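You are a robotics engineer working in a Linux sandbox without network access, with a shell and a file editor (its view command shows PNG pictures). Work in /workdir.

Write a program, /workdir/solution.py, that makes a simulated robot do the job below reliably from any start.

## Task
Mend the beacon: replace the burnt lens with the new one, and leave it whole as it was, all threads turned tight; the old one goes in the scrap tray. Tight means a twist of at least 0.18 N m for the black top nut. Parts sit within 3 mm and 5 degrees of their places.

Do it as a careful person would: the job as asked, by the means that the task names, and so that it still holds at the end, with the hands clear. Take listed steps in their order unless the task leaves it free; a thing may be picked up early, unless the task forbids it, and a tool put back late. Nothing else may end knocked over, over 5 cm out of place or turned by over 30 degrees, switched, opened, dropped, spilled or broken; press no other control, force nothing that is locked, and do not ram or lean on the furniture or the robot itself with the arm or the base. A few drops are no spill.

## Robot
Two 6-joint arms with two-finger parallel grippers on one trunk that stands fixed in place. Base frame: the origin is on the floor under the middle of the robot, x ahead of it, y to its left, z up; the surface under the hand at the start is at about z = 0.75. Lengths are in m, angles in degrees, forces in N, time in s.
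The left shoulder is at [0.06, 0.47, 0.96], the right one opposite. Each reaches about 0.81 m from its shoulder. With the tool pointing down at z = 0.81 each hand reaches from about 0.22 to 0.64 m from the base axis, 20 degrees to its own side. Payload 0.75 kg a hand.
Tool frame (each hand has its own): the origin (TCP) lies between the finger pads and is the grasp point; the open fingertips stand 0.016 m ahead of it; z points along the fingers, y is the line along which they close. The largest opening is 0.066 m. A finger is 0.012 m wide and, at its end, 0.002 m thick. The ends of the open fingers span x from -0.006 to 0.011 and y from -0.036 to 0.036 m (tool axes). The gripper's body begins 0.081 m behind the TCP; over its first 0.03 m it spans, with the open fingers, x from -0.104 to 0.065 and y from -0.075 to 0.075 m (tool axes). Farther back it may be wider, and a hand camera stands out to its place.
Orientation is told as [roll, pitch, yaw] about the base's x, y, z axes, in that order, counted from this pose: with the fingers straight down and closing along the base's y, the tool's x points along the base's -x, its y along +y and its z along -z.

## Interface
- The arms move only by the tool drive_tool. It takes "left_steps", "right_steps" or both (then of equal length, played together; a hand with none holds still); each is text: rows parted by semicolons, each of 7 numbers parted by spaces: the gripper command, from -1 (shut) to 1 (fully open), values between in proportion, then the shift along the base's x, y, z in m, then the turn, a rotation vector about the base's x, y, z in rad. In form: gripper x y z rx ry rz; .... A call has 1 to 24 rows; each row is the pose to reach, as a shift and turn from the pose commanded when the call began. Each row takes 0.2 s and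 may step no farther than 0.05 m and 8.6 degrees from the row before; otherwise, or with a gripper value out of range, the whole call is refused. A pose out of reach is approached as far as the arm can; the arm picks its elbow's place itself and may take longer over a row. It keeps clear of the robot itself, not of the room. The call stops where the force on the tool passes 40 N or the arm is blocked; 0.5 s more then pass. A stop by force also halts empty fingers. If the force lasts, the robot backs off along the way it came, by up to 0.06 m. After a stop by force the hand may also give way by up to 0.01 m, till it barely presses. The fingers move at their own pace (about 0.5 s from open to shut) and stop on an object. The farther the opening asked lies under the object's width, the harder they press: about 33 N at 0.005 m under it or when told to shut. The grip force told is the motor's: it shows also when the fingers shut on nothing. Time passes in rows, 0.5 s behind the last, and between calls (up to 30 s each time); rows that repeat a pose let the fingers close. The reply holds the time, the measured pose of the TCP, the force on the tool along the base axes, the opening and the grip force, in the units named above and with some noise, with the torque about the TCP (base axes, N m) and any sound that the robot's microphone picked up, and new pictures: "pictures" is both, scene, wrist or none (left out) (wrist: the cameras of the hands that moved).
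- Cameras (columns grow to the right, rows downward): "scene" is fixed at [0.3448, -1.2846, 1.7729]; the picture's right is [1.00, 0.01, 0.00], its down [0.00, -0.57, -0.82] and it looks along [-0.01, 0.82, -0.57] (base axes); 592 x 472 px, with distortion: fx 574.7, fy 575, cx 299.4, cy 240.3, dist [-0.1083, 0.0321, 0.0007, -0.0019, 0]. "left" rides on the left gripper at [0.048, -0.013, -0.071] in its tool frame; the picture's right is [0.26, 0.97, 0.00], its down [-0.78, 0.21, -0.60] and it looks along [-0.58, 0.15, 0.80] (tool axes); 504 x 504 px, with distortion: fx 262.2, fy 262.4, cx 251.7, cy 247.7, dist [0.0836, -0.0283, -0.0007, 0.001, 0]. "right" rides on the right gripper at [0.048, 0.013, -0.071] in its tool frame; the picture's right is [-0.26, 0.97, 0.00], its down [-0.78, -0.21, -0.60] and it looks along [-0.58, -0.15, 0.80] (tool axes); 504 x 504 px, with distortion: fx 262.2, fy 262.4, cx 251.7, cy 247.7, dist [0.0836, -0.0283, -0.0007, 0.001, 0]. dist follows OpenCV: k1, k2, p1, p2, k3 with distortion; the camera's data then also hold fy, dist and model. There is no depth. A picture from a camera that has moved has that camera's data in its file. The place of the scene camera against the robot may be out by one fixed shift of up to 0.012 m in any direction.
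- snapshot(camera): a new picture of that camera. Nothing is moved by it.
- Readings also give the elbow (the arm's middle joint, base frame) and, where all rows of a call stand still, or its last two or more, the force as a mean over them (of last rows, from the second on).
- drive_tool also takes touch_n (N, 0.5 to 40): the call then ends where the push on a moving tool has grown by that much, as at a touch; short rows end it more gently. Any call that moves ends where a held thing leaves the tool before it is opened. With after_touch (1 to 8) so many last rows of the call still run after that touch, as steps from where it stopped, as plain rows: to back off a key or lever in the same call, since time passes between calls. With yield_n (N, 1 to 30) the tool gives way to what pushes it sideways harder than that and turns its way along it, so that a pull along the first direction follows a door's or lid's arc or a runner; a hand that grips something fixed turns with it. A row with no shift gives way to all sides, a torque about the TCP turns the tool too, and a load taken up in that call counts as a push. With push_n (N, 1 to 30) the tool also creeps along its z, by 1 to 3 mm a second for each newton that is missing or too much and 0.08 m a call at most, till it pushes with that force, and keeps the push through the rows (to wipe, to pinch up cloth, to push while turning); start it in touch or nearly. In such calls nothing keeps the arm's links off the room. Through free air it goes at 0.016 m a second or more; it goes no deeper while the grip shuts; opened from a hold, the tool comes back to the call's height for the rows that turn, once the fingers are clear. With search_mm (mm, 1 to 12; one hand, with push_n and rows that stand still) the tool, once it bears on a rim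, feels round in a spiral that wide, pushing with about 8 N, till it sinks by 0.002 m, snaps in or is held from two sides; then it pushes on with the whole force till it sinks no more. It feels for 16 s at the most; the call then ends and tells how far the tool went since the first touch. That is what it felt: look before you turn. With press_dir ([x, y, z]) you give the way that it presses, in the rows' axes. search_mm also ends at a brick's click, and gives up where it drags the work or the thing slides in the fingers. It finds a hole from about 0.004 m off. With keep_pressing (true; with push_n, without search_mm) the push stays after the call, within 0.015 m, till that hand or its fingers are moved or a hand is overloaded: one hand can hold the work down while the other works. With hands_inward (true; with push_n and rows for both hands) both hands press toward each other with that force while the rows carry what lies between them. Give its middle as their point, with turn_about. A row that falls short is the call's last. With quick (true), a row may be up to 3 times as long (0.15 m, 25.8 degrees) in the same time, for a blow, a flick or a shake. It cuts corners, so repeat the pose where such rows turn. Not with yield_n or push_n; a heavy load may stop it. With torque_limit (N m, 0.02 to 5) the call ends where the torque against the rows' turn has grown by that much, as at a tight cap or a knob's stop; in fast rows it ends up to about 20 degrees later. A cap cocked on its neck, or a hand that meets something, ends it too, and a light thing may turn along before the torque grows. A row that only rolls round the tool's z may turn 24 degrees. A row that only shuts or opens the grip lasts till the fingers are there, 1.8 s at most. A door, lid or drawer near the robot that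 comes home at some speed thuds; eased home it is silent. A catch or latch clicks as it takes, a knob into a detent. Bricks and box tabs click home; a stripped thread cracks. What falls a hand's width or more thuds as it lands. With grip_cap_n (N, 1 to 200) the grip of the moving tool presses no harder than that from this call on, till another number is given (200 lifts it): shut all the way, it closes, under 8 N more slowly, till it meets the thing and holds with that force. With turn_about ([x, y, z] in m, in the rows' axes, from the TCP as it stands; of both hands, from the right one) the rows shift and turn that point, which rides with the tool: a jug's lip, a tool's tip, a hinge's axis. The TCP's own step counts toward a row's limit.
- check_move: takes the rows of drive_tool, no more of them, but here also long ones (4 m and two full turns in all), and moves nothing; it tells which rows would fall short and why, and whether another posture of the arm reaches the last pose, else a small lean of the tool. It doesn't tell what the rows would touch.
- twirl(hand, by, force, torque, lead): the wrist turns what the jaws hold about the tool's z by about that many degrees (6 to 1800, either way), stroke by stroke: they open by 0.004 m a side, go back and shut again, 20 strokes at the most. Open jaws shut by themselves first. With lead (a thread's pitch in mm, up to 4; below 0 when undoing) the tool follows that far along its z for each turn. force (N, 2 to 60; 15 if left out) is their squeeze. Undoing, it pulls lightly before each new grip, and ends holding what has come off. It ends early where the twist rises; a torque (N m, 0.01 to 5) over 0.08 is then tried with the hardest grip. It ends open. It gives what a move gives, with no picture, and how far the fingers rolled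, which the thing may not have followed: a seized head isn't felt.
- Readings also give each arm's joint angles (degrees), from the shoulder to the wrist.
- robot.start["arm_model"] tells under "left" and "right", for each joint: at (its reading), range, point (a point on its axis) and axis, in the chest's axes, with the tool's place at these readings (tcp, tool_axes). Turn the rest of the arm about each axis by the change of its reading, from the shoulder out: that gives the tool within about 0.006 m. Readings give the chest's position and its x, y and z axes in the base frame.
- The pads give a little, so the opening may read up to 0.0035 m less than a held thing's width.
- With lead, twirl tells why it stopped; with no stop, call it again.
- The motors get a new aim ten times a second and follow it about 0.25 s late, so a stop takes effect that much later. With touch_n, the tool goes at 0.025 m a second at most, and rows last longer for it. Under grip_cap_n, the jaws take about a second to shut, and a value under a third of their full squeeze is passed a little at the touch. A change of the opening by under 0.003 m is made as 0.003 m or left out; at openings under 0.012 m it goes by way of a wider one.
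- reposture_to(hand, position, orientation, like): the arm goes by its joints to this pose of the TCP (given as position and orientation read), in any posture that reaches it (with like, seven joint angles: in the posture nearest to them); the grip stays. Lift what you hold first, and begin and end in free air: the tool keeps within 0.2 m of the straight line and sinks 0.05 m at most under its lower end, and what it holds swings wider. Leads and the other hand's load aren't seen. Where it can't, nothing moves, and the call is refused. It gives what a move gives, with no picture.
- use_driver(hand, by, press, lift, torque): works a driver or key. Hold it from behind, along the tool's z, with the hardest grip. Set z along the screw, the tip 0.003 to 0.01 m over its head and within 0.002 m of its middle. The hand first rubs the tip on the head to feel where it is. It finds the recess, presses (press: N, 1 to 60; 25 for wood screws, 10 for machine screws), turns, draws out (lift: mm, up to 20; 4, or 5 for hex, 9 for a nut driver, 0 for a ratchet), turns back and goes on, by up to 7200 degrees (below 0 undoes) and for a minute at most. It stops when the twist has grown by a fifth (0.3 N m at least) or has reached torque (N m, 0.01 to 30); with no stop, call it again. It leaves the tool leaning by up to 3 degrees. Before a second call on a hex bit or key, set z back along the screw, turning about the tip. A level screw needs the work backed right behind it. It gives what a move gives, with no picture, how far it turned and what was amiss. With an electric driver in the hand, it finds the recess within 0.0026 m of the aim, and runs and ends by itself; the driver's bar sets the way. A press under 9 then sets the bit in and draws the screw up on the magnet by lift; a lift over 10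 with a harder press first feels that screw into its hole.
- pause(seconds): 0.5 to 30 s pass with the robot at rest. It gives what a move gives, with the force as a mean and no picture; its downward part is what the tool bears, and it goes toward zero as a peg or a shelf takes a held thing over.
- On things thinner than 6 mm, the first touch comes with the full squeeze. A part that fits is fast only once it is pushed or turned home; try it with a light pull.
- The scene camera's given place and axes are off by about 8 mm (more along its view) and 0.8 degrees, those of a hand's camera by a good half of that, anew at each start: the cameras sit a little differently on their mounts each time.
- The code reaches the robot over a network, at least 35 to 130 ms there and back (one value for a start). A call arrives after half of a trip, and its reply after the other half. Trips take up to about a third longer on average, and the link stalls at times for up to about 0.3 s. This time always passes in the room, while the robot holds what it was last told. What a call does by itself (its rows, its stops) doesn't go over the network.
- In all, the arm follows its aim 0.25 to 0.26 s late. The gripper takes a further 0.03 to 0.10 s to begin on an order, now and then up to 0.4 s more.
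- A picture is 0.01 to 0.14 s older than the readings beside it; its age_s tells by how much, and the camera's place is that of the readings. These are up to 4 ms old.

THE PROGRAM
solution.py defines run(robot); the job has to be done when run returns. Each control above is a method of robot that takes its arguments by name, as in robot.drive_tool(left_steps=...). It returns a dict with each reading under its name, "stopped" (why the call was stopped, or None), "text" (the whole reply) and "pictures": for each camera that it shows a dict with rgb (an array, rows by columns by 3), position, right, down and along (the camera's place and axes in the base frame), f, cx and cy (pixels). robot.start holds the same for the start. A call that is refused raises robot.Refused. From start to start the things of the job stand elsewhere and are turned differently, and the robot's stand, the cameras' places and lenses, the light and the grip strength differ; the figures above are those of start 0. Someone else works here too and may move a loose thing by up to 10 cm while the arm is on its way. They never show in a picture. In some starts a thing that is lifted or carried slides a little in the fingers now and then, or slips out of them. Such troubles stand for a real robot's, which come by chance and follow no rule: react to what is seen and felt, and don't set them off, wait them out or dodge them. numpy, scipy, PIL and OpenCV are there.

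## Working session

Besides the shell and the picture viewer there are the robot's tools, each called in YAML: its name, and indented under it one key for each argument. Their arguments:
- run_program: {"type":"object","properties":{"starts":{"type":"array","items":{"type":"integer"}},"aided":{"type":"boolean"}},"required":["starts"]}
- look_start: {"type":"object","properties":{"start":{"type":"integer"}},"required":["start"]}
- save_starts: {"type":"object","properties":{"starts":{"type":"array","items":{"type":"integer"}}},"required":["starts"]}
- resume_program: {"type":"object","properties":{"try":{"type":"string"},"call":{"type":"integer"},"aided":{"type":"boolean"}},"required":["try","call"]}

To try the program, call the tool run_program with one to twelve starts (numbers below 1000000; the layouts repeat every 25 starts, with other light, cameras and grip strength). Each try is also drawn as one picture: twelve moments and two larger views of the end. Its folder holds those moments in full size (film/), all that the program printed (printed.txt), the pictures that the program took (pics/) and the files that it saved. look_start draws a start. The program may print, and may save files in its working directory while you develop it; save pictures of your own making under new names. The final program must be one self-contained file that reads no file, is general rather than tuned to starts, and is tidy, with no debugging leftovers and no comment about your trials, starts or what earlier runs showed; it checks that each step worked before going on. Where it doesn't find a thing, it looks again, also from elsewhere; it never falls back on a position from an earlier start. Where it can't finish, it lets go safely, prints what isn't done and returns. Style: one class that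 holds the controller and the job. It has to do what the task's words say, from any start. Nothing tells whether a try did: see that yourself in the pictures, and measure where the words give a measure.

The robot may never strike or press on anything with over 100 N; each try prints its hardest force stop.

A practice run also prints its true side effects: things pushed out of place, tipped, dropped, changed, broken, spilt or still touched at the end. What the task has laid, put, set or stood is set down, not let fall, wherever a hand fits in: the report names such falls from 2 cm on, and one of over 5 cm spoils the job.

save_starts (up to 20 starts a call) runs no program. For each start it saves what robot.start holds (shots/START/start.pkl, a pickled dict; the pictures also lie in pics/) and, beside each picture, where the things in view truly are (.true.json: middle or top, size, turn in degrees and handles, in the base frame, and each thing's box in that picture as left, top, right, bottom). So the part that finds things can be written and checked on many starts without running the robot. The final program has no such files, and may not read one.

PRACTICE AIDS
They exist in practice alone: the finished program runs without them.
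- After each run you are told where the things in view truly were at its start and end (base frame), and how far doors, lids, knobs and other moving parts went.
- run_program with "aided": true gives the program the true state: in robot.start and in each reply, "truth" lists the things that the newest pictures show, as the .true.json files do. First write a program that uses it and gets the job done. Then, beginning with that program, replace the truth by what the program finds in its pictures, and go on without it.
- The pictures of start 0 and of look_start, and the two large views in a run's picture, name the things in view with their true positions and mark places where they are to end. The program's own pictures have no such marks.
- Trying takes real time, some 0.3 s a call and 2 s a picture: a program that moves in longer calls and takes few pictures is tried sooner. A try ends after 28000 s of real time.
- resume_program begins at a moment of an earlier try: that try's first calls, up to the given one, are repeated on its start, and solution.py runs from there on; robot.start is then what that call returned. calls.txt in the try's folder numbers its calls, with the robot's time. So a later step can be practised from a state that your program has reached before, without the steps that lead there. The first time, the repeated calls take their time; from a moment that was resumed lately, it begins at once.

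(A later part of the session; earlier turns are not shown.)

```bash
cd /workdir && sed -n 460,1020p src/c_job.py
```

```text
            found = self.spot(view, name, length((CELLS - middle)[:, :2]) < 0.04)
            if found:
                return self.locate(view, name, found, self.places[name])
        return None

    def study_nut(self, middle):
        """One outline fits two attitudes of the nut, so it is looked at from two sides. Tells its pose, or None."""
        views = [self.view_of(self.nearest_arms(middle)[0], middle, swing, 0.55, 0.17) for swing in (-0.8, 0.8)]
        cameras, rotations = np.array([self.camera(view) for view in views]), attitudes("nut", 10)
        fits = [[measure(view, "nut", [], inverse(camera) @ centred("nut", R, middle), 24, tilt=1e-3)
                 for view, camera in zip(views, cameras)] for R in rotations]
        scores = np.array([[seen.score for seen in pair] for pair in fits]).prod(1)
        rays = unit(middle_of("nut", cameras @ [seen.T for seen in fits[scores.argmax()]]) - cameras[:, :3, 3])
        across = np.eye(3) - rays[:, :, None] * rays[:, None]
        middle = middle + np.linalg.solve(across.sum(0) + 0.03 * np.eye(3),
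                                          np.einsum("kij,kj->i", across, cameras[:, :3, 3] - middle))
        middle[2] = max(middle[2], TABLE + 0.011 + 0.0025 * (scores.argmax() > 1))
        return centred("nut", rotations[scores.argmax()], middle) if scores.max() > 0.45 else None

    def is_on_rod(self, view, name, within):
        place = self.on_rod(self.seat(name))
        seen = self.confirm(view, name, place, 4)
        return seen is not None and length(seen[:3, 3] - place[:3, 3]) < within

    def shows(self, view, place, radius, colour):
        """Whether the ground in a circle around place has this colour, as far as it is in sight."""
        pixels = to_pixels(view, apply(inverse(self.camera(view)) @ place, np.vstack([radius * ring(36), [0, 0, 0]])))
        seen = in_sight(view, pixels)
        return (seen & ~marked(view.masks[colour], pixels)).sum() <= 0.2 * seen.sum()

    def sight_beacon(self, view):
        to_camera = inverse(self.camera(view))
        seen = measure(view, "beacon", self.stack, to_camera @ self.beacon(), 6)
        if seen.score < 0.7 or "beacon" in self.missing:
            seen = detect(view, "beacon", self.stack, to_camera, CELLS) or seen
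        return seen.score > 0.6 and self.learn(view, seen)

    def learn(self, view, seen):
        """Refines the arm's errors and the beacon's place by a fit of the beacon, unless that makes no sense."""
        def miss(state):
            return gap(inverse(self.camera(view, state) @ seen.T) @ self.beacon(state) @ quarters, np.eye(4))

        arm, turned = view.arm, inverse(self.beacon()) @ self.camera(view) @ seen.T
        quarters = pose(yawed(np.round(np.arctan2(turned[1, 0], turned[0, 0]) * 2 / np.pi) * np.pi / 2))
        noise = 4 * seen.covariance + np.diag([3e-4] * 3 + [2e-3] * 3) ** 2
        drift = np.zeros(22)
        drift[arm.errors] = np.r_[0.0007 + 0.002 * abs(view.q - arm.sighted), [2e-4] * 3]
        for slid, twisted in ((0.001, 0.02), (0.05, 0.5)):
            drift[18:] = slid, slid, 0, twisted
            state, covariance = self.state, self.covariance + np.diag(drift ** 2)
            for _ in range(3):
                y, H = jacobian(miss, state)
                y, weight = y + H @ (self.state - state), np.linalg.inv(H @ covariance @ H.T + noise)
                gain = covariance @ H.T @ weight
                state = self.state - gain @ y
            if y @ weight @ y < 40:
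                self.state, self.covariance, arm.sighted = state, covariance - gain @ H @ covariance, view.q
                return True
        return False

    def chart(self, view):
        """Notes where the table shows bare. Shiny walls mirror the wood, so it has to show past the air above, too."""
        to_camera = inverse(self.camera(view))
        cover(view, apply(to_camera @ self.beacon(), hull_of(LENS_R, ROD_TOP + 0.01)))
        points = apply(to_camera, CELLS[:, None] + np.outer([0, 0.04], UP))
        pixels = to_pixels(view, points)
        seen, wood = in_sight(view, pixels).all(1) & (length(points[:, 0]) < 0.65), marked(view.masks[WOOD], pixels)
        self.vote(seen * np.select([wood.all(1), wood[:, 0]], [2, -0.5], -1))
        dish = self.spot(view, "dish")
        if dish and dish.merit > 0.6:
            self.dish = self.locate(view, "dish", dish, upright(TABLE * UP))

    def vote(self, votes):
        """Updates how far each cell is from anything but bare table (room), and from anything bulky (space)."""
        self.votes = self.votes + votes.reshape(self.votes.shape)
        bare = np.pad(self.votes[1:-1, 1:-1] > 0, 1)
        self.corner = MAP_X[np.argmax(bare.sum(1) > 40)], MAP_Y[np.argmax((MAP_Y > 0.245) & (bare.sum(0) < 10))]
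        low = ndimage.binary_closing(bare, iterations=2) | (MAP_X < self.corner[0] + 0.02)[:, None]
        self.room, self.space = (CELL * ndimage.distance_transform_edt(free) for free in (bare, low))

    def spot(self, view, name, where=True):
        """Looks for a thing in these cells of the table, but not where a part is known to be."""
        where = where & (CELLS[:, 0] > self.corner[0] - 0.02) & (CELLS[:, 1] < self.corner[1] + 0.02)
        for other in self.places.keys() - self.missing:
            if max(RADIUS[name], RADIUS[other]) <= LENS_R:
                where &= length((CELLS - middle_of(other, self.places[other]))[:, :2]) > 0.03
        return detect(view, name, self.stack, inverse(self.camera(view)), CELLS[where])

    def lose(self, name, hint):
        self.missing.add(name)
        if name == "beacon":
            self.state[18:20] = hint[:2]
        else:
            self.places[name] = upright([*hint[:2], TABLE])

    def find_beacon(self, views=()):
        """Finds the beacon and studies it with both hands, which calibrates them. Returns the views taken."""
        hint = np.r_[self.state[18:20], TABLE + 0.07]
        self.covariance[18:], self.covariance[:, 18:] = 0, 0
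        self.covariance[18:, 18:] = np.diag([0.3, 0.3, 0.02, 1.0]) ** 2
        require(any(map(self.sight_beacon, itertools.chain(views, self.search(hint)))), "the beacon isn't to be seen")
        views = []
        for arm in sorted(self.arms, key=lambda arm: arm.resting):
            for swing, lean in ((0, 0.4), (0.7 * arm.side, 0.1), (-0.7 * arm.side, 0.25)):
                views.append(self.view_of(arm, self.state[18:21] + 0.07 * UP, swing, lean))
                self.sight_beacon(views[-1])
        perch = HEIGHT["new"] - PLATE_LOW
        foot = TABLE + perch * (self.state[20] > TABLE + perch / 2)
        gain = self.covariance[20] / (self.covariance[20, 20] + 0.0005 ** 2)
        self.state = self.state + gain * (foot - self.state[20])
        self.covariance = self.covariance - np.outer(gain, self.covariance[20])
        self.missing.discard("beacon")
        return views

    def find(self, name):
        hint = self.places[name][:3, 3]
        if name != "tray" and "nut" not in self.stack and length(hint[:2] - self.state[18:20]) < 0.05:
            view = self.view_of(self.nearest_arms(hint)[0], self.state[18:21] + 0.1 * UP)
            if self.sight_beacon(view) and self.is_on_rod(view, name, 0.008):
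                self.stack.append(name)
                self.missing.remove(name)
                del self.places[name]
                return
        where = np.ones(len(CELLS), bool)
        for view in self.search(hint):
            self.chart(view)
            found = self.spot(view, name, where)
            if found:
                middle = middle_of(name, self.locate(view, name, found, self.places[name]))
                place = self.study(name, middle)
                if place is not None:
                    self.places[name] = place
                    self.missing.remove(name)
                    return
                where &= length((CELLS - middle)[:, :2]) > 0.03
        raise RuntimeError(f"the {TITLE[name]} isn't to be seen")

    def survey(self):
        views = []
        for arm in self.arms:
            views.append(self.look(arm))
            self.anchor(arm)
            self.move(arm, shifted(self.tool(arm), [min(0.0, 0.25 - self.tool(arm)[0, 3]), 0, 0]), 0.035)
        for arm in self.arms:
            arm.resting = False
            self.rest(arm)
        for arm in self.arms:
            views.append(self.look(arm))
            self.travel(arm, pose(tool_rotation(-0.1 * arm.side), [0.30, 0.12 * arm.side, 1.08]))
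            views.append(self.look(arm))
        self.state[18:21] = 0.4, 0.05, TABLE
        views += self.find_beacon(views[::-1])
        for view in views:
            self.chart(view)
        for name in ("tray", "new"):
            finds = [(found, view) for view in views if (found := self.spot(view, name))]
            if finds:
                found, view = max(finds, key=lambda pair: pair[0].merit * pair[0].share - length(pair[0].T[:3, 3]))
                self.lose(name, self.locate(view, name, found, self.places[name])[:3, 3])
        self.surveyed = True

    def face_beacon(self, arm, T):
        """Looks at the beacon with the tool turned as in T."""
        self.travel(arm, self.facing_beacon(T))
        view = self.look(arm)
        if not self.sight_beacon(view):
            self.missing.add("beacon")
            raise RuntimeError("the beacon isn't where it was")
        return view

    # ---- moving parts

    def shift(self, name, to_tray=False, park=False):
        """Takes a part to the rod or the tray, by way of the table if it is to wait or no one grip serves both ends."""
        origin = self.on_rod(self.seat(name)) if name in self.stack else self.places[name]
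        origins = np.array([origin, flipped(name, origin)][:1 + (name != "nut" and abs(origin[2, 2]) < 0.7)])
        goal = self.tray_floor() if to_tray else self.on_rod(self.seat(name))
        spots, detour = self.parking(name, origin[:3, 3], goal[:3, 3])
        leans = LEANS if origin[2, 2] > 0.9 else np.r_[LEANS, RIGHTING_LEANS]
        options = [(arm, holding(name, lean)) for arm in self.arms for lean in leans]
        takes = [self.grips(arm, origins, held) for arm, held in options]
        put = np.array([self.grips(arm, goal[None], held)[1].min() for arm, held in options])
        stop = np.array([self.grips(arm, spots, held)[1].min(1) for arm, held in options])
        relay = np.full(len(options), np.inf)
        for _ in range(3):
            onward = detour + 2 + (stop + np.minimum(put, relay)[:, None]).min(0)
            relay = (stop + onward).min(1)
        costs = np.array([put + BARRED * park, relay]) + [cost.min() for _, cost in takes]
        if costs.min() >= BARRED:
            if name in self.places:
                self.lose(name, origin[:3, 3])
            raise RuntimeError(f"no grip serves to move the {TITLE[name]}")
        park, best = cheapest(costs)
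        arm, (T, cost) = options[best][0], takes[best]
        self.pick(arm, name, origins[cheapest(cost)[0]], T[cheapest(cost)])
        if park:
            self.set_down(arm, spots, onward, WOOD)
        elif to_tray:
            self.set_down(arm, goal[None], np.zeros(1), RED)
        else:
            self.thread(arm)

    def tray_floor(self):
        return upright([*self.places["tray"][:2, 3], TABLE + TRAY_FLOOR])

    def in_tray(self, name):
        return abs(apply(inverse(self.places["tray"]), middle_of(name, self.places[name]))[:2]).max() < 0.04

    def pick(self, arm, name, place, T):
        held, stacked = inverse(T) @ place, name in self.stack
        if stacked:
            self.face_beacon(arm, T)
            place = self.on_rod(self.seat(name))
        self.travel(arm, place @ inverse(held) @ upright(-HOVER * UP))
        if not stacked:
            expected, place = place, self.confirm(self.look(arm), name, place, 30)
            if place is None:
                self.lose(name, expected[:3, 3])
                raise RuntimeError(f"the {TITLE[name]} isn't where it was")
            self.places[name] = place
            place = place if place[:3, 2] @ expected[:3, 2] > 0 else flipped(name, place)
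            place = pose(aligned(expected, place[:3, 2]), place[:3, 3])
            self.move(arm, place @ inverse(held) @ upright(-0.035 * UP))
        try:
            self.close_in(arm, place @ inverse(held))
            require(self.shut(arm, name, 25), f"the fingers missed the {TITLE[name]}")
        except RuntimeError:
            self.failed_grips.append(self.tool(arm))
            self.let_go(arm)
            self.lose("beacon" if stacked else name, place[:3, 3])
            raise
        arm.held, arm.origin = inverse(self.tool(arm)) @ place, place
        if stacked:
            self.stack.pop()
        else:
            del self.places[name]
        arm.part, self.checked, self.cocked = name, False, False
        self.rise(arm, 0.015, 0.006)
        if stacked and name == "nut" and arm.push < -9 and self.unscrewed < THREAD_TURNS + 3:
            self.rise(arm, place[2, 3] - self.load(arm)[2, 3], 0.004)
            self.stack.append(name)
            self.unscrewed, arm.part = THREAD_TURNS - 1, None
            raise RuntimeError("the nut isn't free yet")
        self.lift_clear(arm)

    def close_in(self, arm, goal):
        self.reach(arm, goal, 0.008, touch_n=15)
        self.aim(arm, PAD, apply(goal, PAD))

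    def lift_clear(self, arm):
        load = self.load(arm)
        height = self.state[20] + CLEAR if self.at_rod(load) else max(TABLE + HOVER, load[2, 3] + 0.02)
        if height > load[2, 3]:
            require(not self.rise(arm, height - load[2, 3], 0.01), f"the {TITLE[arm.part]} is caught")
        self.look(arm)

    def bearing(self, arm, place, above):
        """The tool's pose that has the load over this place, with its axis as there."""
        return pose(aligned(self.load(arm), place[:3, 2]), place[:3, 3] + above * UP) @ inverse(arm.held)

    def set_down(self, arm, places, costs, ground):
        name, (T, cost) = arm.part, self.grips(arm, shifted(places, 0.01 * UP), arm.held)
        best = cheapest(cost + costs[:, None])
        require(cost[best] < BARRED, f"the {TITLE[name]} can't be set down as it is held")
        place = places[best[0]]
        self.travel(arm, shifted(T[best], (HOVER - 0.01) * UP))
        spot = upright([*middle_of(name, place)[:2], TABLE])
        free = ground is None or self.shows(self.look(arm), spot, 0.042 if ground == RED else 0.034, ground)
        if free:
            self.move(arm, self.bearing(arm, place, 0.035))
            self.move(arm, self.bearing(arm, place, 0.008), 0.008, touch_n=10)
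            free = abs(self.lower(arm, place[2, 3])) < 0.008
        if not free:
            if ground == RED:
                self.lose("tray", place[:3, 3])
            self.vote(-100 * (length(CELLS - spot[:3, 3]) < 0.03))
            raise RuntimeError(f"the place for the {TITLE[name]} isn't as it was")
        self.places[name] = settled(name, self.load(arm))
        self.let_go(arm)
        seen = self.confirm(self.look(arm), name, self.places[name], 16)
        if seen is None:
            self.lose(name, place[:3, 3])
        else:
            self.places[name] = seen

    def let_go(self, arm):
        arm.part = None
        self.anchor(arm)
        self.open(arm)
        back = self.tool(arm) @ upright(-HOVER * UP)
        if self.joints_for(arm, back)[2] > 0.25:
            self.move(arm, back, 0.012)

    def thread(self, arm):
        """Sets the load on the rod and slides it down to its seat."""
        name, seat = arm.part, self.seat(arm.part)
        T, cost = self.grips(arm, self.on_rod(seat)[None], arm.held)
        require(cost.min() < BARRED, f"the {TITLE[name]} can't be put on as it is held")
        self.face_beacon(arm, T[cheapest(cost)])
        self.travel(arm, self.bearing(arm, self.on_rod(0), CLEAR))
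        require(any(self.feel_for_rod(arm, offset) for offset in PROBES), f"the {TITLE[name]} didn't go onto the rod")
        floor = self.state[20] + seat
        if self.load(arm)[2, 3] > floor + 0.008:
            self.rise(arm, floor + 0.006 - self.load(arm)[2, 3], 0.008, touch_n=12)
        require(self.lower(arm, floor) < 0.005, f"the {TITLE[name]} didn't slide home")
        self.stack.append(name)
        self.let_go(arm)

    def feel_for_rod(self, arm, offset):
        """Lowers the load onto the rod's end, aimed this far off. Tells whether the rod went into its hole."""
        self.reach(arm, self.bearing(arm, self.on_rod(0), ROD_TOP + 0.007), 0.005)
        self.sight_beacon(self.look(arm))
        self.aim(arm, arm.held[:3, 3], self.state[18:21] + offset)
        entered = self.state[20] + ROD_TOP - 0.0023
        for force in (4, 7, 7):
            self.rise(arm, entered - 0.007 - self.load(arm)[2, 3], 0.003, touch_n=force)
            if self.load(arm)[2, 3] < entered:
                return True
        return False

    def put_aside(self, arm):
        """Frees a hand: its load goes onto the table or, with no room in reach, back to where it came from."""
        self.lift_clear(arm)
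        spots, costs = self.parking(arm.part, self.load(arm)[:3, 3], self.state[18:21])
        if (self.grips(arm, shifted(spots, 0.01 * UP), arm.held)[1] + costs[:, None]).min() < BARRED:
            self.set_down(arm, spots, costs, WOOD)
        elif self.at_rod(arm.origin) and "nut" not in self.stack:
            self.thread(arm)
        else:
            self.set_down(arm, arm.origin[None], np.zeros(1), None)

    def carry_beacon(self, targets, costs):
        """Lifts the whole beacon by its sounder and stands it on the table at the best of these places.

        Far out, the shoulder can hold this weight but not draw it in, so there the way has to keep its distance.
        """
        origin, options = self.state[18:21], []
        for arm, lean in itertools.product(self.arms, LEANS[:3]):
            T, cost = self.grips(arm, self.on_rod(0)[None], holding("beacon", lean))
            ways = (targets - origin)[:, None]
            cost = cost + self.rate(arm, shifted(T, ways)) + self.rate(arm, shifted(T, ways + 0.06 * UP)) + 6 * lean
            here, there = (length((point - arm.shoulder)[..., :2]) for point in (origin, targets))
            drawn = (np.maximum(here, there) > LADEN_REACH) * np.minimum(((there - here) / 0.003) ** 2, 40)
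            cost += 10 * length(ways) + (2 * costs + drawn)[:, None]
            options.append((cost.min(), arm, T[0, cheapest(cost)[1]], targets[cheapest(cost)[0]]))
        cost, arm, T, target = min(options, key=lambda option: option[0])
        require(cost < BARRED, "no grip serves to move the beacon")
        held = inverse(T) @ self.on_rod(0)
        self.face_beacon(arm, T)
        self.travel(arm, self.on_rod(0) @ inverse(held) @ upright(-0.04 * UP))
        self.close_in(arm, self.on_rod(0) @ inverse(held))
        require(self.shut(arm, "beacon", 200), "the fingers missed the beacon")
        arm.part, arm.held = "beacon", inverse(self.tool(arm)) @ self.beacon()
        try:
            for place in (target, origin):
                start, way = self.tool(arm), (place - self.load(arm)[:3, 3]) * [1, 1, 0]
                for shift in (0.03 * UP, way + 0.03 * UP):
                    require(not self.move(arm, shifted(start, shift), 0.005), "the beacon met something")
                if self.lower(arm, TABLE) < 0.008:
                    break
        except RuntimeError:
            if arm.part:
                self.lower(arm, TABLE)
            raise
        finally:
            if arm.part:
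                self.lose("beacon", self.load(arm)[:3, 3])
                self.state[20] = self.load(arm)[2, 3]
                self.let_go(arm)

    # ---- the nut

    def plan_strokes(self):
        """The arm, the hold and the headings of the longest strokes that can be made about the rod."""
        nut, options = self.on_rod(self.seat("nut")), []
        for arm, lean in itertools.product(self.arms, np.radians([0, 7, 12, 20])):
            swings, azimuth = np.radians(np.arange(0, 136, 9)), self.azimuth(arm, nut[:3, 3])
            T = nut @ pose(yawed(azimuth + np.outer(swings, [-1, 1]))) @ inverse(holding("nut", lean))
            cost = np.maximum.accumulate(self.rate(arm, T).max(1)) + 10 / (swings + 1e-3) + 8 * lean + (lean > 0)
            options.append((cost.min(), arm, holding("nut", lean), azimuth, swings[cost.argmin()]))
        cost, arm, held, azimuth, swing = min(options, key=lambda option: option[0])
        require(cost < BARRED, "no hand can turn the nut")
        if not self.sight_beacon(self.view_of(arm, nut[:3, 3] - 0.08 * UP, lean=0.1, distance=0.24)):
            self.missing.add("beacon")
            raise RuntimeError("the beacon isn't where it was")
        self.travel(arm, self.on_rod(self.seat("nut")) @ pose(yawed(azimuth)) @ inverse(held))
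        return SimpleNamespace(arm=arm, held=held, middle=pose(yawed(azimuth)), swing=swing)

    def swing_of(self, stroke):
        T = inverse(stroke.middle) @ self.tool(stroke.arm) @ stroke.held
        return np.arctan2(T[1, 0], T[0, 0])

    def wind(self, stroke, swing, pace=0.36, **options):
        """Turns the hand about the rod to this swing, counterclockwise from above. Tells why it stopped, if it did."""
        arm, before, rod = stroke.arm, self.swing_of(stroke), self.on_rod(0)
        plumb = stroke.held[2, 2] < -0.999
        angles = np.linspace(0, swing - before, int(abs(swing - before) / (pace if plumb else 0.11)) + 2)[1:]
        if plumb:
            track = arm.q - np.outer(angles, np.eye(6)[5])
        else:
            track = self.joints_for(arm, rod @ pose(yawed(angles)) @ inverse(rod) @ self.tool(arm))
        stopped = self.drive(arm, track, **options)
        self.unscrewed += (arm.grip < 0) * (self.swing_of(stroke) - before) / (2 * np.pi)
        return stopped

    def regrip(self, stroke, swing, force):
        arm = stroke.arm
        if arm.grip < 0:
            self.open(arm)
        require(not self.wind(stroke, swing), "the hand met something")
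        self.sight_beacon(self.look(arm))
        nut = self.on_rod(self.seat("nut")) @ stroke.middle @ pose(yawed(self.swing_of(stroke)))
        if length(gap(nut @ inverse(stroke.held), self.tool(arm))[:3]) > 0.002:
            self.reach(arm, nut @ inverse(stroke.held), 0.005)
        self.aim(arm, apply(stroke.held, GRIP_HEIGHT["nut"] * UP), nut[:3, 3])
        if not self.shut(arm, "nut", force):
            self.missing.add("beacon")
            raise RuntimeError("the fingers missed the nut")

    def unscrew(self):
        stroke = self.plan_strokes()
        while self.unscrewed < THREAD_TURNS + 0.4:
            self.regrip(stroke, -stroke.swing, 200)
            left = 2 * np.pi * (THREAD_TURNS + 0.45 - self.unscrewed)
            require(not self.wind(stroke, min(stroke.swing, left - stroke.swing)), "the nut didn't turn")
        self.let_go(stroke.arm)

    def tighten(self):
        """Runs the nut down with a grip that slips before the beacon turns, then draws it tight by small steps."""
        stroke, drags, snug = self.plan_strokes(), [], False
        arm, self.unscrewed = stroke.arm, min(self.unscrewed, THREAD_TURNS)
        while not self.tight:
            if self.unscrewed < -2.5:
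                self.unscrewed = THREAD_TURNS
                raise RuntimeError("the nut doesn't draw tight")
            self.regrip(stroke, min(0.4, stroke.swing) if snug else stroke.swing, 200 if snug else 18)
            drag = np.median(drags) if drags else 0.07
            if snug:
                twists = [0.0]
                while len(twists) < 3 or len(twists) < 5 and np.mean(twists[-2:]) < 0.27:
                    self.wind(stroke, self.swing_of(stroke) - 0.09)
                    twists = sorted([*twists, arm.twist - drag])
                self.tight, snug = np.mean(twists[-2:]) > 0.24, False
            elif self.unscrewed > THREAD_TURNS - 0.5:
                self.wind(stroke, -stroke.swing, push_n=3, press_dir=[0, 0, -1])
            else:
                stopped = self.wind(stroke, -stroke.swing, 0.36 if self.unscrewed > 1.2 else 0.2, torque_limit=0.2)
                snug = bool(stopped) or arm.twist > drag + 0.15
                drags += [arm.twist] * (not snug)
        self.let_go(arm)
        if self.unscrewed > 1.5:
            self.tight, self.cocked = False, True
            raise RuntimeError("the nut jams before it is down")
        self.unscrewed = 0.0

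    # ---- the job

    def looks_whole(self, swing):
        view = self.view_of(self.nearest_arms(self.state[18:21])[0], self.state[18:21] + 0.09 * UP, swing, 0.45)
        return (self.sight_beacon(view) and self.is_on_rod(view, "nut", 0.005)
                and likeness(view, "beacon", MENDED, (inverse(self.camera(view)) @ self.beacon())[None])[0] > 0.5)

    def check(self):
        """Looks the finished work over."""
        require(any(map(self.looks_whole, (0, 0.7, -0.7, 1.4))), "the beacon doesn't look whole")
        floor = self.tray_floor()[:3, 3]
        view = self.view_of(self.nearest_arms(floor)[0], floor)
        for name in ("tray", "burnt"):
            seen = self.confirm(view, name, self.places[name], 10)
            if seen is None:
                self.lose(name, floor)
            else:
                self.places[name] = seen
        self.checked = True

    def step(self):
        """Does what is next, going by how things stand; False once nothing is left."""
        holder = next((arm for arm in self.arms if arm.part), None)
        sound = self.stack == MENDED[:len(self.stack)] and not self.cocked
        if not self.surveyed:
            self.survey()
        elif holder:
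            self.put_aside(holder)
        elif "beacon" in self.missing:
            self.find_beacon()
        elif "new" in self.missing and self.state[20] > TABLE + 0.015:
            self.home = self.state[18:20].copy() if self.home is None else self.home
            self.lose("new", self.home)
            self.carry_beacon(*self.berths())
        elif self.missing:
            self.find(min(self.missing))
        elif self.home is not None and length(self.places["new"][:2, 3] - self.home) < 0.11:
            self.shift("new", park=True)
        elif self.home is not None and length(self.state[18:20] - self.home) > 0.015:
            self.carry_beacon(np.array([[*self.home, TABLE]]), np.zeros(1))
        elif self.home is not None:
            self.home = None
        elif not sound and self.stack[-1] == "nut" and self.unscrewed < THREAD_TURNS + 0.4:
            self.unscrew()
        elif not sound:
            self.shift(self.stack[-1], to_tray=self.stack[-1] == "burnt", park=self.stack[-1] != "burnt")
        elif not self.in_tray("burnt"):
            self.shift("burnt", to_tray=True)
        elif self.stack != MENDED:
            self.shift(MENDED[len(self.stack)])
        elif not self.tight:
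            self.tighten()
        elif not self.checked:
            self.check()
        else:
            return False
        return True

    def recover(self):
        for arm in self.arms:
            self.anchor(arm)
            if arm.grip < 0 and not arm.part:
                self.open(arm)

    def leave(self):
        for arm in self.arms:
            for _ in range(3):
                if arm.part:
                    self.attempt(lambda: self.put_aside(arm))
            if arm.part:
                self.lower(arm, TABLE)
                self.let_go(arm)
        for arm in self.arms:
            self.rest(arm)

    def undone(self):
        burnt_away = "burnt" in self.places and not self.missing & {"burnt", "tray"} and self.in_tray("burnt")
        tasks = (("the burnt lens isn't in the scrap tray", burnt_away), ("the new lens isn't in", "new" in self.stack),
                 ("the beacon isn't whole", len(self.stack) == len(MENDED)), ("the nut isn't drawn tight", self.tight),
                 ("the work isn't checked", self.checked))
        return [task for task, done in tasks if not done]

    def attempt(self, action):
        try:
            return action()
        except (RuntimeError, np.linalg.LinAlgError, self.robot.Refused) as trouble:
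            print(f"Trouble: {trouble}.")
            self.troubles[str(trouble)] += 1
            if action != self.recover:
                self.attempt(self.recover)
            return True

    def run(self):
        for _ in range(100):
            if max(self.troubles.values(), default=0) > 5 or not self.attempt(self.step):
                break
        self.attempt(self.leave)
        print("Not done: " + "; ".join(self.undone()) + "." if self.undone() else "The beacon is mended.")


HAND_SPHERES = hand_spheres()
PROBES = np.vstack([[0, 0, 0], 0.0014 * ring(5)[[0, 2, 4, 1, 3]], 0.0026 * ring(7)])


def run(robot):
    BeaconRepair(robot).run()
```

```bash
cd /workdir && cat src/a_geometry.py | sed -n 1,150p && cat dev/mock.py | head -120
```

```text
"""Replaces the burnt lens of a stack beacon with the new one.

The hand cameras find the things by their colours and measure them by their edges. The arms' own errors are learnt
from the same pictures. Every part is then moved by one routine that picks the hand, the grip and the way.
"""
import itertools
from collections import Counter
from types import SimpleNamespace

import cv2
import numpy as np
from scipy import ndimage
from scipy.spatial.transform import Rotation

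HANDS = ("left", "right")
JOINTS = [0, 1, 3, 4, 5, 6]
UP = np.array([0.0, 0.0, 1.0])
TOOL_DOWN = np.diag([-1.0, 1.0, -1.0])
OPEN, PAD, GAZE = 0.066, np.array([0.002, 0.0, 0.009]), np.array([-0.3, 0.0, 0.95])
DEAD_BAND, SOFTNESS = np.radians([[0.30, 0.07, 0.51, 0.09, 0.11, 0.34], [0, 1.5, 1.5, 3.5, 2.8, 0]])
HEADINGS, LEANS = np.arange(16) * np.pi / 8, np.radians([0, 10, 20, 35, 50, -15, -30])
RIGHTING_LEANS = np.radians([70, 90, 110, 125, 140, 180, -160, -130, -110, -90, -70, -55, -40])
HOVER, CLEAR, LADEN_REACH, BARRED = 0.055, 0.188, 0.455, 100.0

TABLE, PLATFORM_FRONT, PLATFORM_TOP, CELL = 0.75, 0.165, 0.92, 0.005
LAMP_BACK, LAMP_LOW, HOOK_BACK, HOOK_LOW, SHELF_BACK, SHELF_GAP = 0.35, 1.02, 0.18, 1.09, 0.26, 0.04
MAP_X, MAP_Y = np.arange(0.15, 0.8, CELL), np.arange(-0.65, 0.6, CELL)
CELLS = np.array(list(itertools.product(MAP_X, MAP_Y, [TABLE])))

PLATE_HALF, PLATE_LOW, PLATE_TOP, FLANGE_R, SOCKET_TOP = 0.055, 0.002, 0.012, 0.030, 0.036
LENS_R, BAND, HOLE_R, ROD_R, ROD_TOP = 0.025, 0.003, 0.0037, 0.003, 0.166
NUT_R, NECK_R, NECK_H, PITCH, THREAD_TURNS = 0.0135, 0.009, 0.011, 0.001, 6.3
TRAY_HALF, TRAY_FLOOR, DISH_FLARE = 0.06, 0.004, 0.38
HEIGHT = {"green": 0.032, "burnt": 0.032, "new": 0.032, "red": 0.032, "sounder": 0.024, "nut": 0.022,
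          "tray": 0.028, "dish": 0.042, "beacon": 0.1}
RADIUS = {**dict.fromkeys(HEIGHT, LENS_R), "nut": NUT_R, "tray": TRAY_HALF, "dish": 0.074}
GRIP_HEIGHT = {**dict.fromkeys(HEIGHT, 0.020), "sounder": 0.0145, "nut": 0.016, "beacon": 0.141}
TITLE = {name: name + " lens" * (name in ("green", "burnt", "new", "red")) for name in HEIGHT}
BROKEN, MENDED = (["green", lens, "red", "sounder", "nut"] for lens in ("burnt", "new"))

WOOD, GREEN, RED, ORANGE, BROWN, WHITE, GREY, BLACK, PLAIN = range(9)
PAINT = {"green": GREEN, "burnt": BROWN, "new": ORANGE, "red": RED, "sounder": WHITE, "nut": BLACK,
         "tray": RED, "dish": PLAIN, "beacon": GREEN}
DARK, BRIGHT, COOL, PALE, REDDER, ANY = range(6)


# ---- rigid motions; most of these also take arrays of poses

def pose(rotation=np.eye(3), position=(0, 0, 0)):
    out = np.zeros(np.broadcast_shapes(np.shape(rotation)[:-2], np.shape(position)[:-1]) + (4, 4))
    out[..., :3, :3], out[..., :3, 3], out[..., 3, 3] = rotation, position, 1
    return out


def turn(vector):
    return Rotation.from_rotvec(np.reshape(vector, (-1, 3))).as_matrix().reshape(np.shape(vector) + (3,))


def yawed(angle):
    return turn(np.multiply.outer(angle, UP))


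def pitched(angle):
    return turn(np.multiply.outer(angle, [0, 1, 0]))


def tool_rotation(heading, lean=0.0):
    """Fingers down, the camera looking toward heading; lean swings the fingertips that way."""
    return yawed(heading) @ pitched(-lean) @ TOOL_DOWN


def inverse(T):
    return np.linalg.inv(T)


def apply(T, points):
    origin = T[..., None, :3, 3] if np.ndim(points) > 1 else T[..., :3, 3]
    return points @ np.swapaxes(T[..., :3, :3], -1, -2) + origin


def nudge(x):
    return pose(turn(x[3:6]), x[:3])


def gap(goal, T):
    """Shift and turn, along the outer frame's axes, that lead from T to goal."""
    return np.r_[goal[:3, 3] - T[:3, 3], Rotation.from_matrix(goal[:3, :3] @ T[:3, :3].T).as_rotvec()]


def shifted(T, shift):
    return pose(T[..., :3, :3], T[..., :3, 3] + shift)


def length(v):
    return np.linalg.norm(v, axis=-1)


def unit(v):
    return v / (length(v)[..., None] + 1e-12)


def grid(*axes):
    return np.stack(np.meshgrid(*axes, indexing="ij"), -1).reshape(-1, len(axes))


def ring(n):
    a = np.arange(n) * 2 * np.pi / n
    return np.c_[np.cos(a), np.sin(a), 0 * a]


def jacobian(function, x, h=1e-5):
    y = function(x)
    return y, np.stack([(function(x + step) - y) / h for step in h * np.eye(len(x))], 1)


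# ---- arm kinematics: all joint angles are zero where the arm stands straight up

def chain(arm, q):
    """The tool's pose, the six joint axes and a point on each."""
    R, at, axes, points = np.eye(3), arm.shoulder + 0 * q[..., :3], [], []
    for i, (axis, link) in enumerate(zip(np.eye(3)[[2, 1, 1, 2, 1, 2]], arm.links)):
        R = R @ turn(q[..., i, None] * axis)
        axes.append(R @ axis)
        points.append(at)
        at = at + link * R[..., 2]
    return pose(R, at), np.stack(axes, -2), np.stack(points, -2)


def forward(arm, q):
    return chain(arm, q)[0]


def motions(arm, q):
    """Shift and turn of the tool for a unit turn of each joint, as columns."""
    T, axes, points = chain(arm, q)
    return np.c_[np.cross(axes, T[:3, 3] - points), axes].T


def backward(arm, T):
    """Joint angles for the tool pose T, elbow up; out of reach the elbow comes out straight."""
    upper, lower, hand = arm.links[[1, 2, 4]]
    x, y, z = np.moveaxis(T[..., :3, 3] - hand * T[..., :3, 2] - arm.shoulder, -1, 0)
    bend = np.arccos(np.clip((x * x + y * y + z * z - upper ** 2 - lower ** 2) / (2 * upper * lower), -1, 1))
    swing = np.arctan2(y, x)
    lift = np.arctan2(np.hypot(x, y), z) - np.arctan2(lower * np.sin(bend), upper + lower * np.cos(bend))
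    M = pitched(-lift - bend) @ yawed(-swing) @ T[..., :3, :3]
    return np.stack([swing, lift, bend, np.arctan2(M[..., 1, 2], M[..., 0, 2]), np.arccos(M[..., 2, 2].clip(-1, 1)),
                     np.arctan2(M[..., 2, 1], -M[..., 2, 0])], -1)


"planner test without physics: python dev/mock.py layout[:drop seed] ..."
import sys,pickle,time,traceback,os
os.environ['OMP_NUM_THREADS']=os.environ['OPENBLAS_NUM_THREADS']='1'
exec(''.join(open('/workdir/src/'+f).read() for f in ('a_geometry.py','b_vision.py','c_job.py')))
np.set_printoptions(suppress=True, precision=0, linewidth=200)
L=pickle.load(open('/workdir/dev/layouts.pkl','rb')); DISH,STATIC=pickle.load(open('/workdir/dev/static.pkl','rb'))
L[15]['scrap tray']=dict(centre=[.397,.038,.764],yaw=-164,tilt=0)
G=grid(MAP_X,MAP_Y); STATIC=STATIC|((G[:,0]>.235)&(G[:,0]<.48)&(G[:,1]>-.5)&(G[:,1]<.345)).reshape(STATIC.shape)
V=os.environ.get('V')
def hl(T): return '(%d,%d h%d l%d)'%(*(T[:2,3]*1e3),np.degrees(np.arctan2(-T[0,1],T[1,1])),np.degrees(np.arccos(np.clip(-T[2,2],-1,1))))
class Mock(BeaconRepair):
    def __init__(s,n,seed):
        start=pickle.load(open(f'/workdir/shots/{n}/start.pkl','rb'))
        super().__init__(SimpleNamespace(start=start,Refused=KeyError)); s.n=n; s.rng=np.random.default_rng([n,seed]); s.log=[]; s.rows=0; s.drop=s.rng.integers(0,8) if seed%2 else -1; s.picks=0
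        s.err=s.rng.normal(size=18)*np.sqrt(np.diag(s.covariance)[:18])*(seed>0); s.clear={}
        d=L[n]; s.true={}
        for k,t in (('beacon','beacon base'),('new','new lens'),('tray','scrap tray')):
            c=np.array(d[t]['centre']); R=yawed(np.radians(d[t]['yaw']))@turn(np.radians([d[t]['tilt']%180,0,0]))
            s.true[k]=pose(R,c-(0.083 if k=='beacon' else HEIGHT[k]/2)*R[:,2])
        x,y=DISH[n]; s.obs={'lamp':(upright([x+.104,y-.031,0]),0,.065,1.04,1.2),'post':(upright([x-.044,y+.176,0]),.015,0,0,2),'hook':(upright([x-.135,y+.187,0]),0,.008,1.115,1.135),
            'dish':(upright([x,y,0]),0,.075,0,.792),'drives':(upright([x,y-.37,0]),.06,0,0,.77),'drives2':(upright([x,y-.5,0]),.06,0,0,.77)}
        s.static=(ndimage.shift(STATIC*1.,np.round((DISH[n]-[.565,.235])/CELL),order=0).ravel()>0)&(length(G-DISH[n])>.078)
    def anchor(s,arm): pass
    def drive(s,arm,track,**o):
        track=np.array(track); s.rows+=len(track)+3; e=s.state[arm.errors]
        if np.abs(np.clip(track,*arm.limits)-track).max()>.01: s.log.append('LIMIT')
        full=np.vstack([arm.q,track]); Ts=forward(arm,full); step=max(np.degrees(length(gap(a,b)[3:])) for a,b in zip(Ts,Ts[1:]))
        if step>8.3 and np.abs(np.diff(full,axis=0)[:,:5]).max()>1e-6: s.log.append('STEP%.0f'%step)
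        T,_,joints=chain(arm,track+e[:6]); fore=joints[:,4:5]+np.array([[0],[.3],[.6]])*(joints[:,2:3]-joints[:,4:5])
        P=np.concatenate([apply(T,HAND_SPHERES[:,:3]),fore],1)+e[6:]; r=np.r_[HAND_SPHERES[:,3],.05,.045,.045]
        for k,o in s.obs.items():
            d=(distance_to(o,P)-r)+1*((r==0)&(k=='dish')); s.clear[k]=min(s.clear.get(k,1),d.min())
            if d.min()<.005: s.log.append('~%s%d#%d%s'%(k,d.min()*1e3,cheapest(d)[1],hl(T[cheapest(d)[0]])))
        arm.q=track[-1]
        if arm.part=='beacon': s.true['beacon']=s.load(arm)
    def look(s,arm): return SimpleNamespace(arm=arm,q=arm.q)
    def sight_beacon(s,view):
        T=s.true['beacon']; s.state[:18]=s.err; s.state[18:]=*T[:3,3],np.arctan2(T[1,0],T[0,0]); s.covariance=np.eye(22)*1e-6; return True
    def chart(s,view):
        bare=s.static.copy()
        for k,T in s.true.items(): bare&=distance_to((T,{'beacon':.055,'tray':.06}.get(k,0),.005+(k=='new')*.025,-1,1),np.c_[G,G[:,0]*0+.76])>0
        s.vote(np.where(bare,2,-1)); s.dish=upright([*DISH[s.n],.75])
    def spot(s,view,name,where=True):
        if name=='new' and length(s.true['new'][:2,3]-s.true['beacon'][:2,3])<.05: return None
        return SimpleNamespace(T=s.true[name],merit=1,share=1)
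    def locate(s,view,name,seen,expected): return seen.T
    def confirm(s,view,name,place,span): return place
    def study_nut(s,m):
        [s.view_of(s.nearest_arms(m)[0],m,swing,.55,.17) for swing in (-.8,.8)]; return s.true['nut']
    def is_on_rod(s,view,name,within): return name in s.stack
    def shows(s,*a): return True
    def shut(s,arm,name,force): arm.grip=-1; return True
    def lower(s,arm,floor): s.rise(arm,floor-s.load(arm)[2,3]); return 0
    def check(s):
        s.view_of(s.nearest_arms(s.state[18:21])[0], s.state[18:21] + 0.09 * UP, lean=0.45); f=s.tray_floor()[:3,3]; s.view_of(s.nearest_arms(f)[0],f); s.checked=True
    def strokes(s):
        k=s.plan_strokes(); s.log.append('strokes %s %d l%d'%(k.arm.hand[0],np.degrees(k.swing),np.degrees(np.arccos(-k.held[2,2])))); s.regrip(k,-k.swing,1); s.wind(k,k.swing); s.let_go(k.arm)
    def unscrew(s): s.strokes(); s.unscrewed=7
    def tighten(s): s.strokes(); s.unscrewed=0; s.tight=True
    def pick(s,arm,name,place,T):
        s.log.append('%s:%s%s'%(name,arm.hand[0],hl(T))); super().pick(arm,name,place,T); s.picks+=1
        if s.picks-1==s.drop:
            s.vote(0*G[:,0]); ok=(s.room[cell(G)]>.03)&(length(G-s.state[18:20])<.22)&(length(G-s.state[18:20])>.06)&np.all([length(G-p[:2,3])>.06 for p in s.places.values()],0); p=G[s.rng.choice(np.flatnonzero(ok))]; a=s.rng.choice([np.pi/2,np.pi/2,np.pi*(name=='nut')])
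            s.true[name]=centred(name,yawed(s.rng.uniform(0,6.28))@pitched(a),np.r_[p,TABLE+(RADIUS[name] if 1<a<2 else HEIGHT[name]/2)])
            arm.part=None; s.lose(name,s.load(arm)[:3,3]); s.log.append('DROP%d'%np.degrees(a)); raise RuntimeError('drop')
    def let_go(s,arm):
        if arm.part: s.log.append('>'+hl(s.tool(arm)))
        super().let_go(arm)
    def attempt(s,action):
        try: return action()
        except RuntimeError as e:
            s.log.append('!'+str(e)+'@'+'/'.join(f.name for f in traceback.extract_tb(e.__traceback__)[2:-1])); s.troubles[str(e)]+=1; s.recover(); return True
import io,contextlib
def one(a):
    n,seed=map(int,(a+':0').split(':')[:2]); t=time.time(); j=Mock(n,seed)
    with contextlib.redirect_stdout(io.StringIO()): j.run()
    bad=[x for x in j.log if x[0] in '!LS' and not x.startswith('!drop')]
    print(a,'FAIL' if j.undone() else 'ok','picks',j.picks,'rows',j.rows,'cpu %.0f'%(time.time()-t),{k:int(v*1e3) for k,v in j.clear.items() if v<.015},[x for x in j.log if x.startswith(('strokes','DROP'))][:2],{b:bad.count(b) for b in bad},flush=True)
    if V: print('   ',' '.join(j.log))
    return j
if __name__=='__main__':
    from multiprocessing import Pool
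    def f(a): one(a)
    with Pool(2) as p: p.map(f,sys.argv[1:],1)
```

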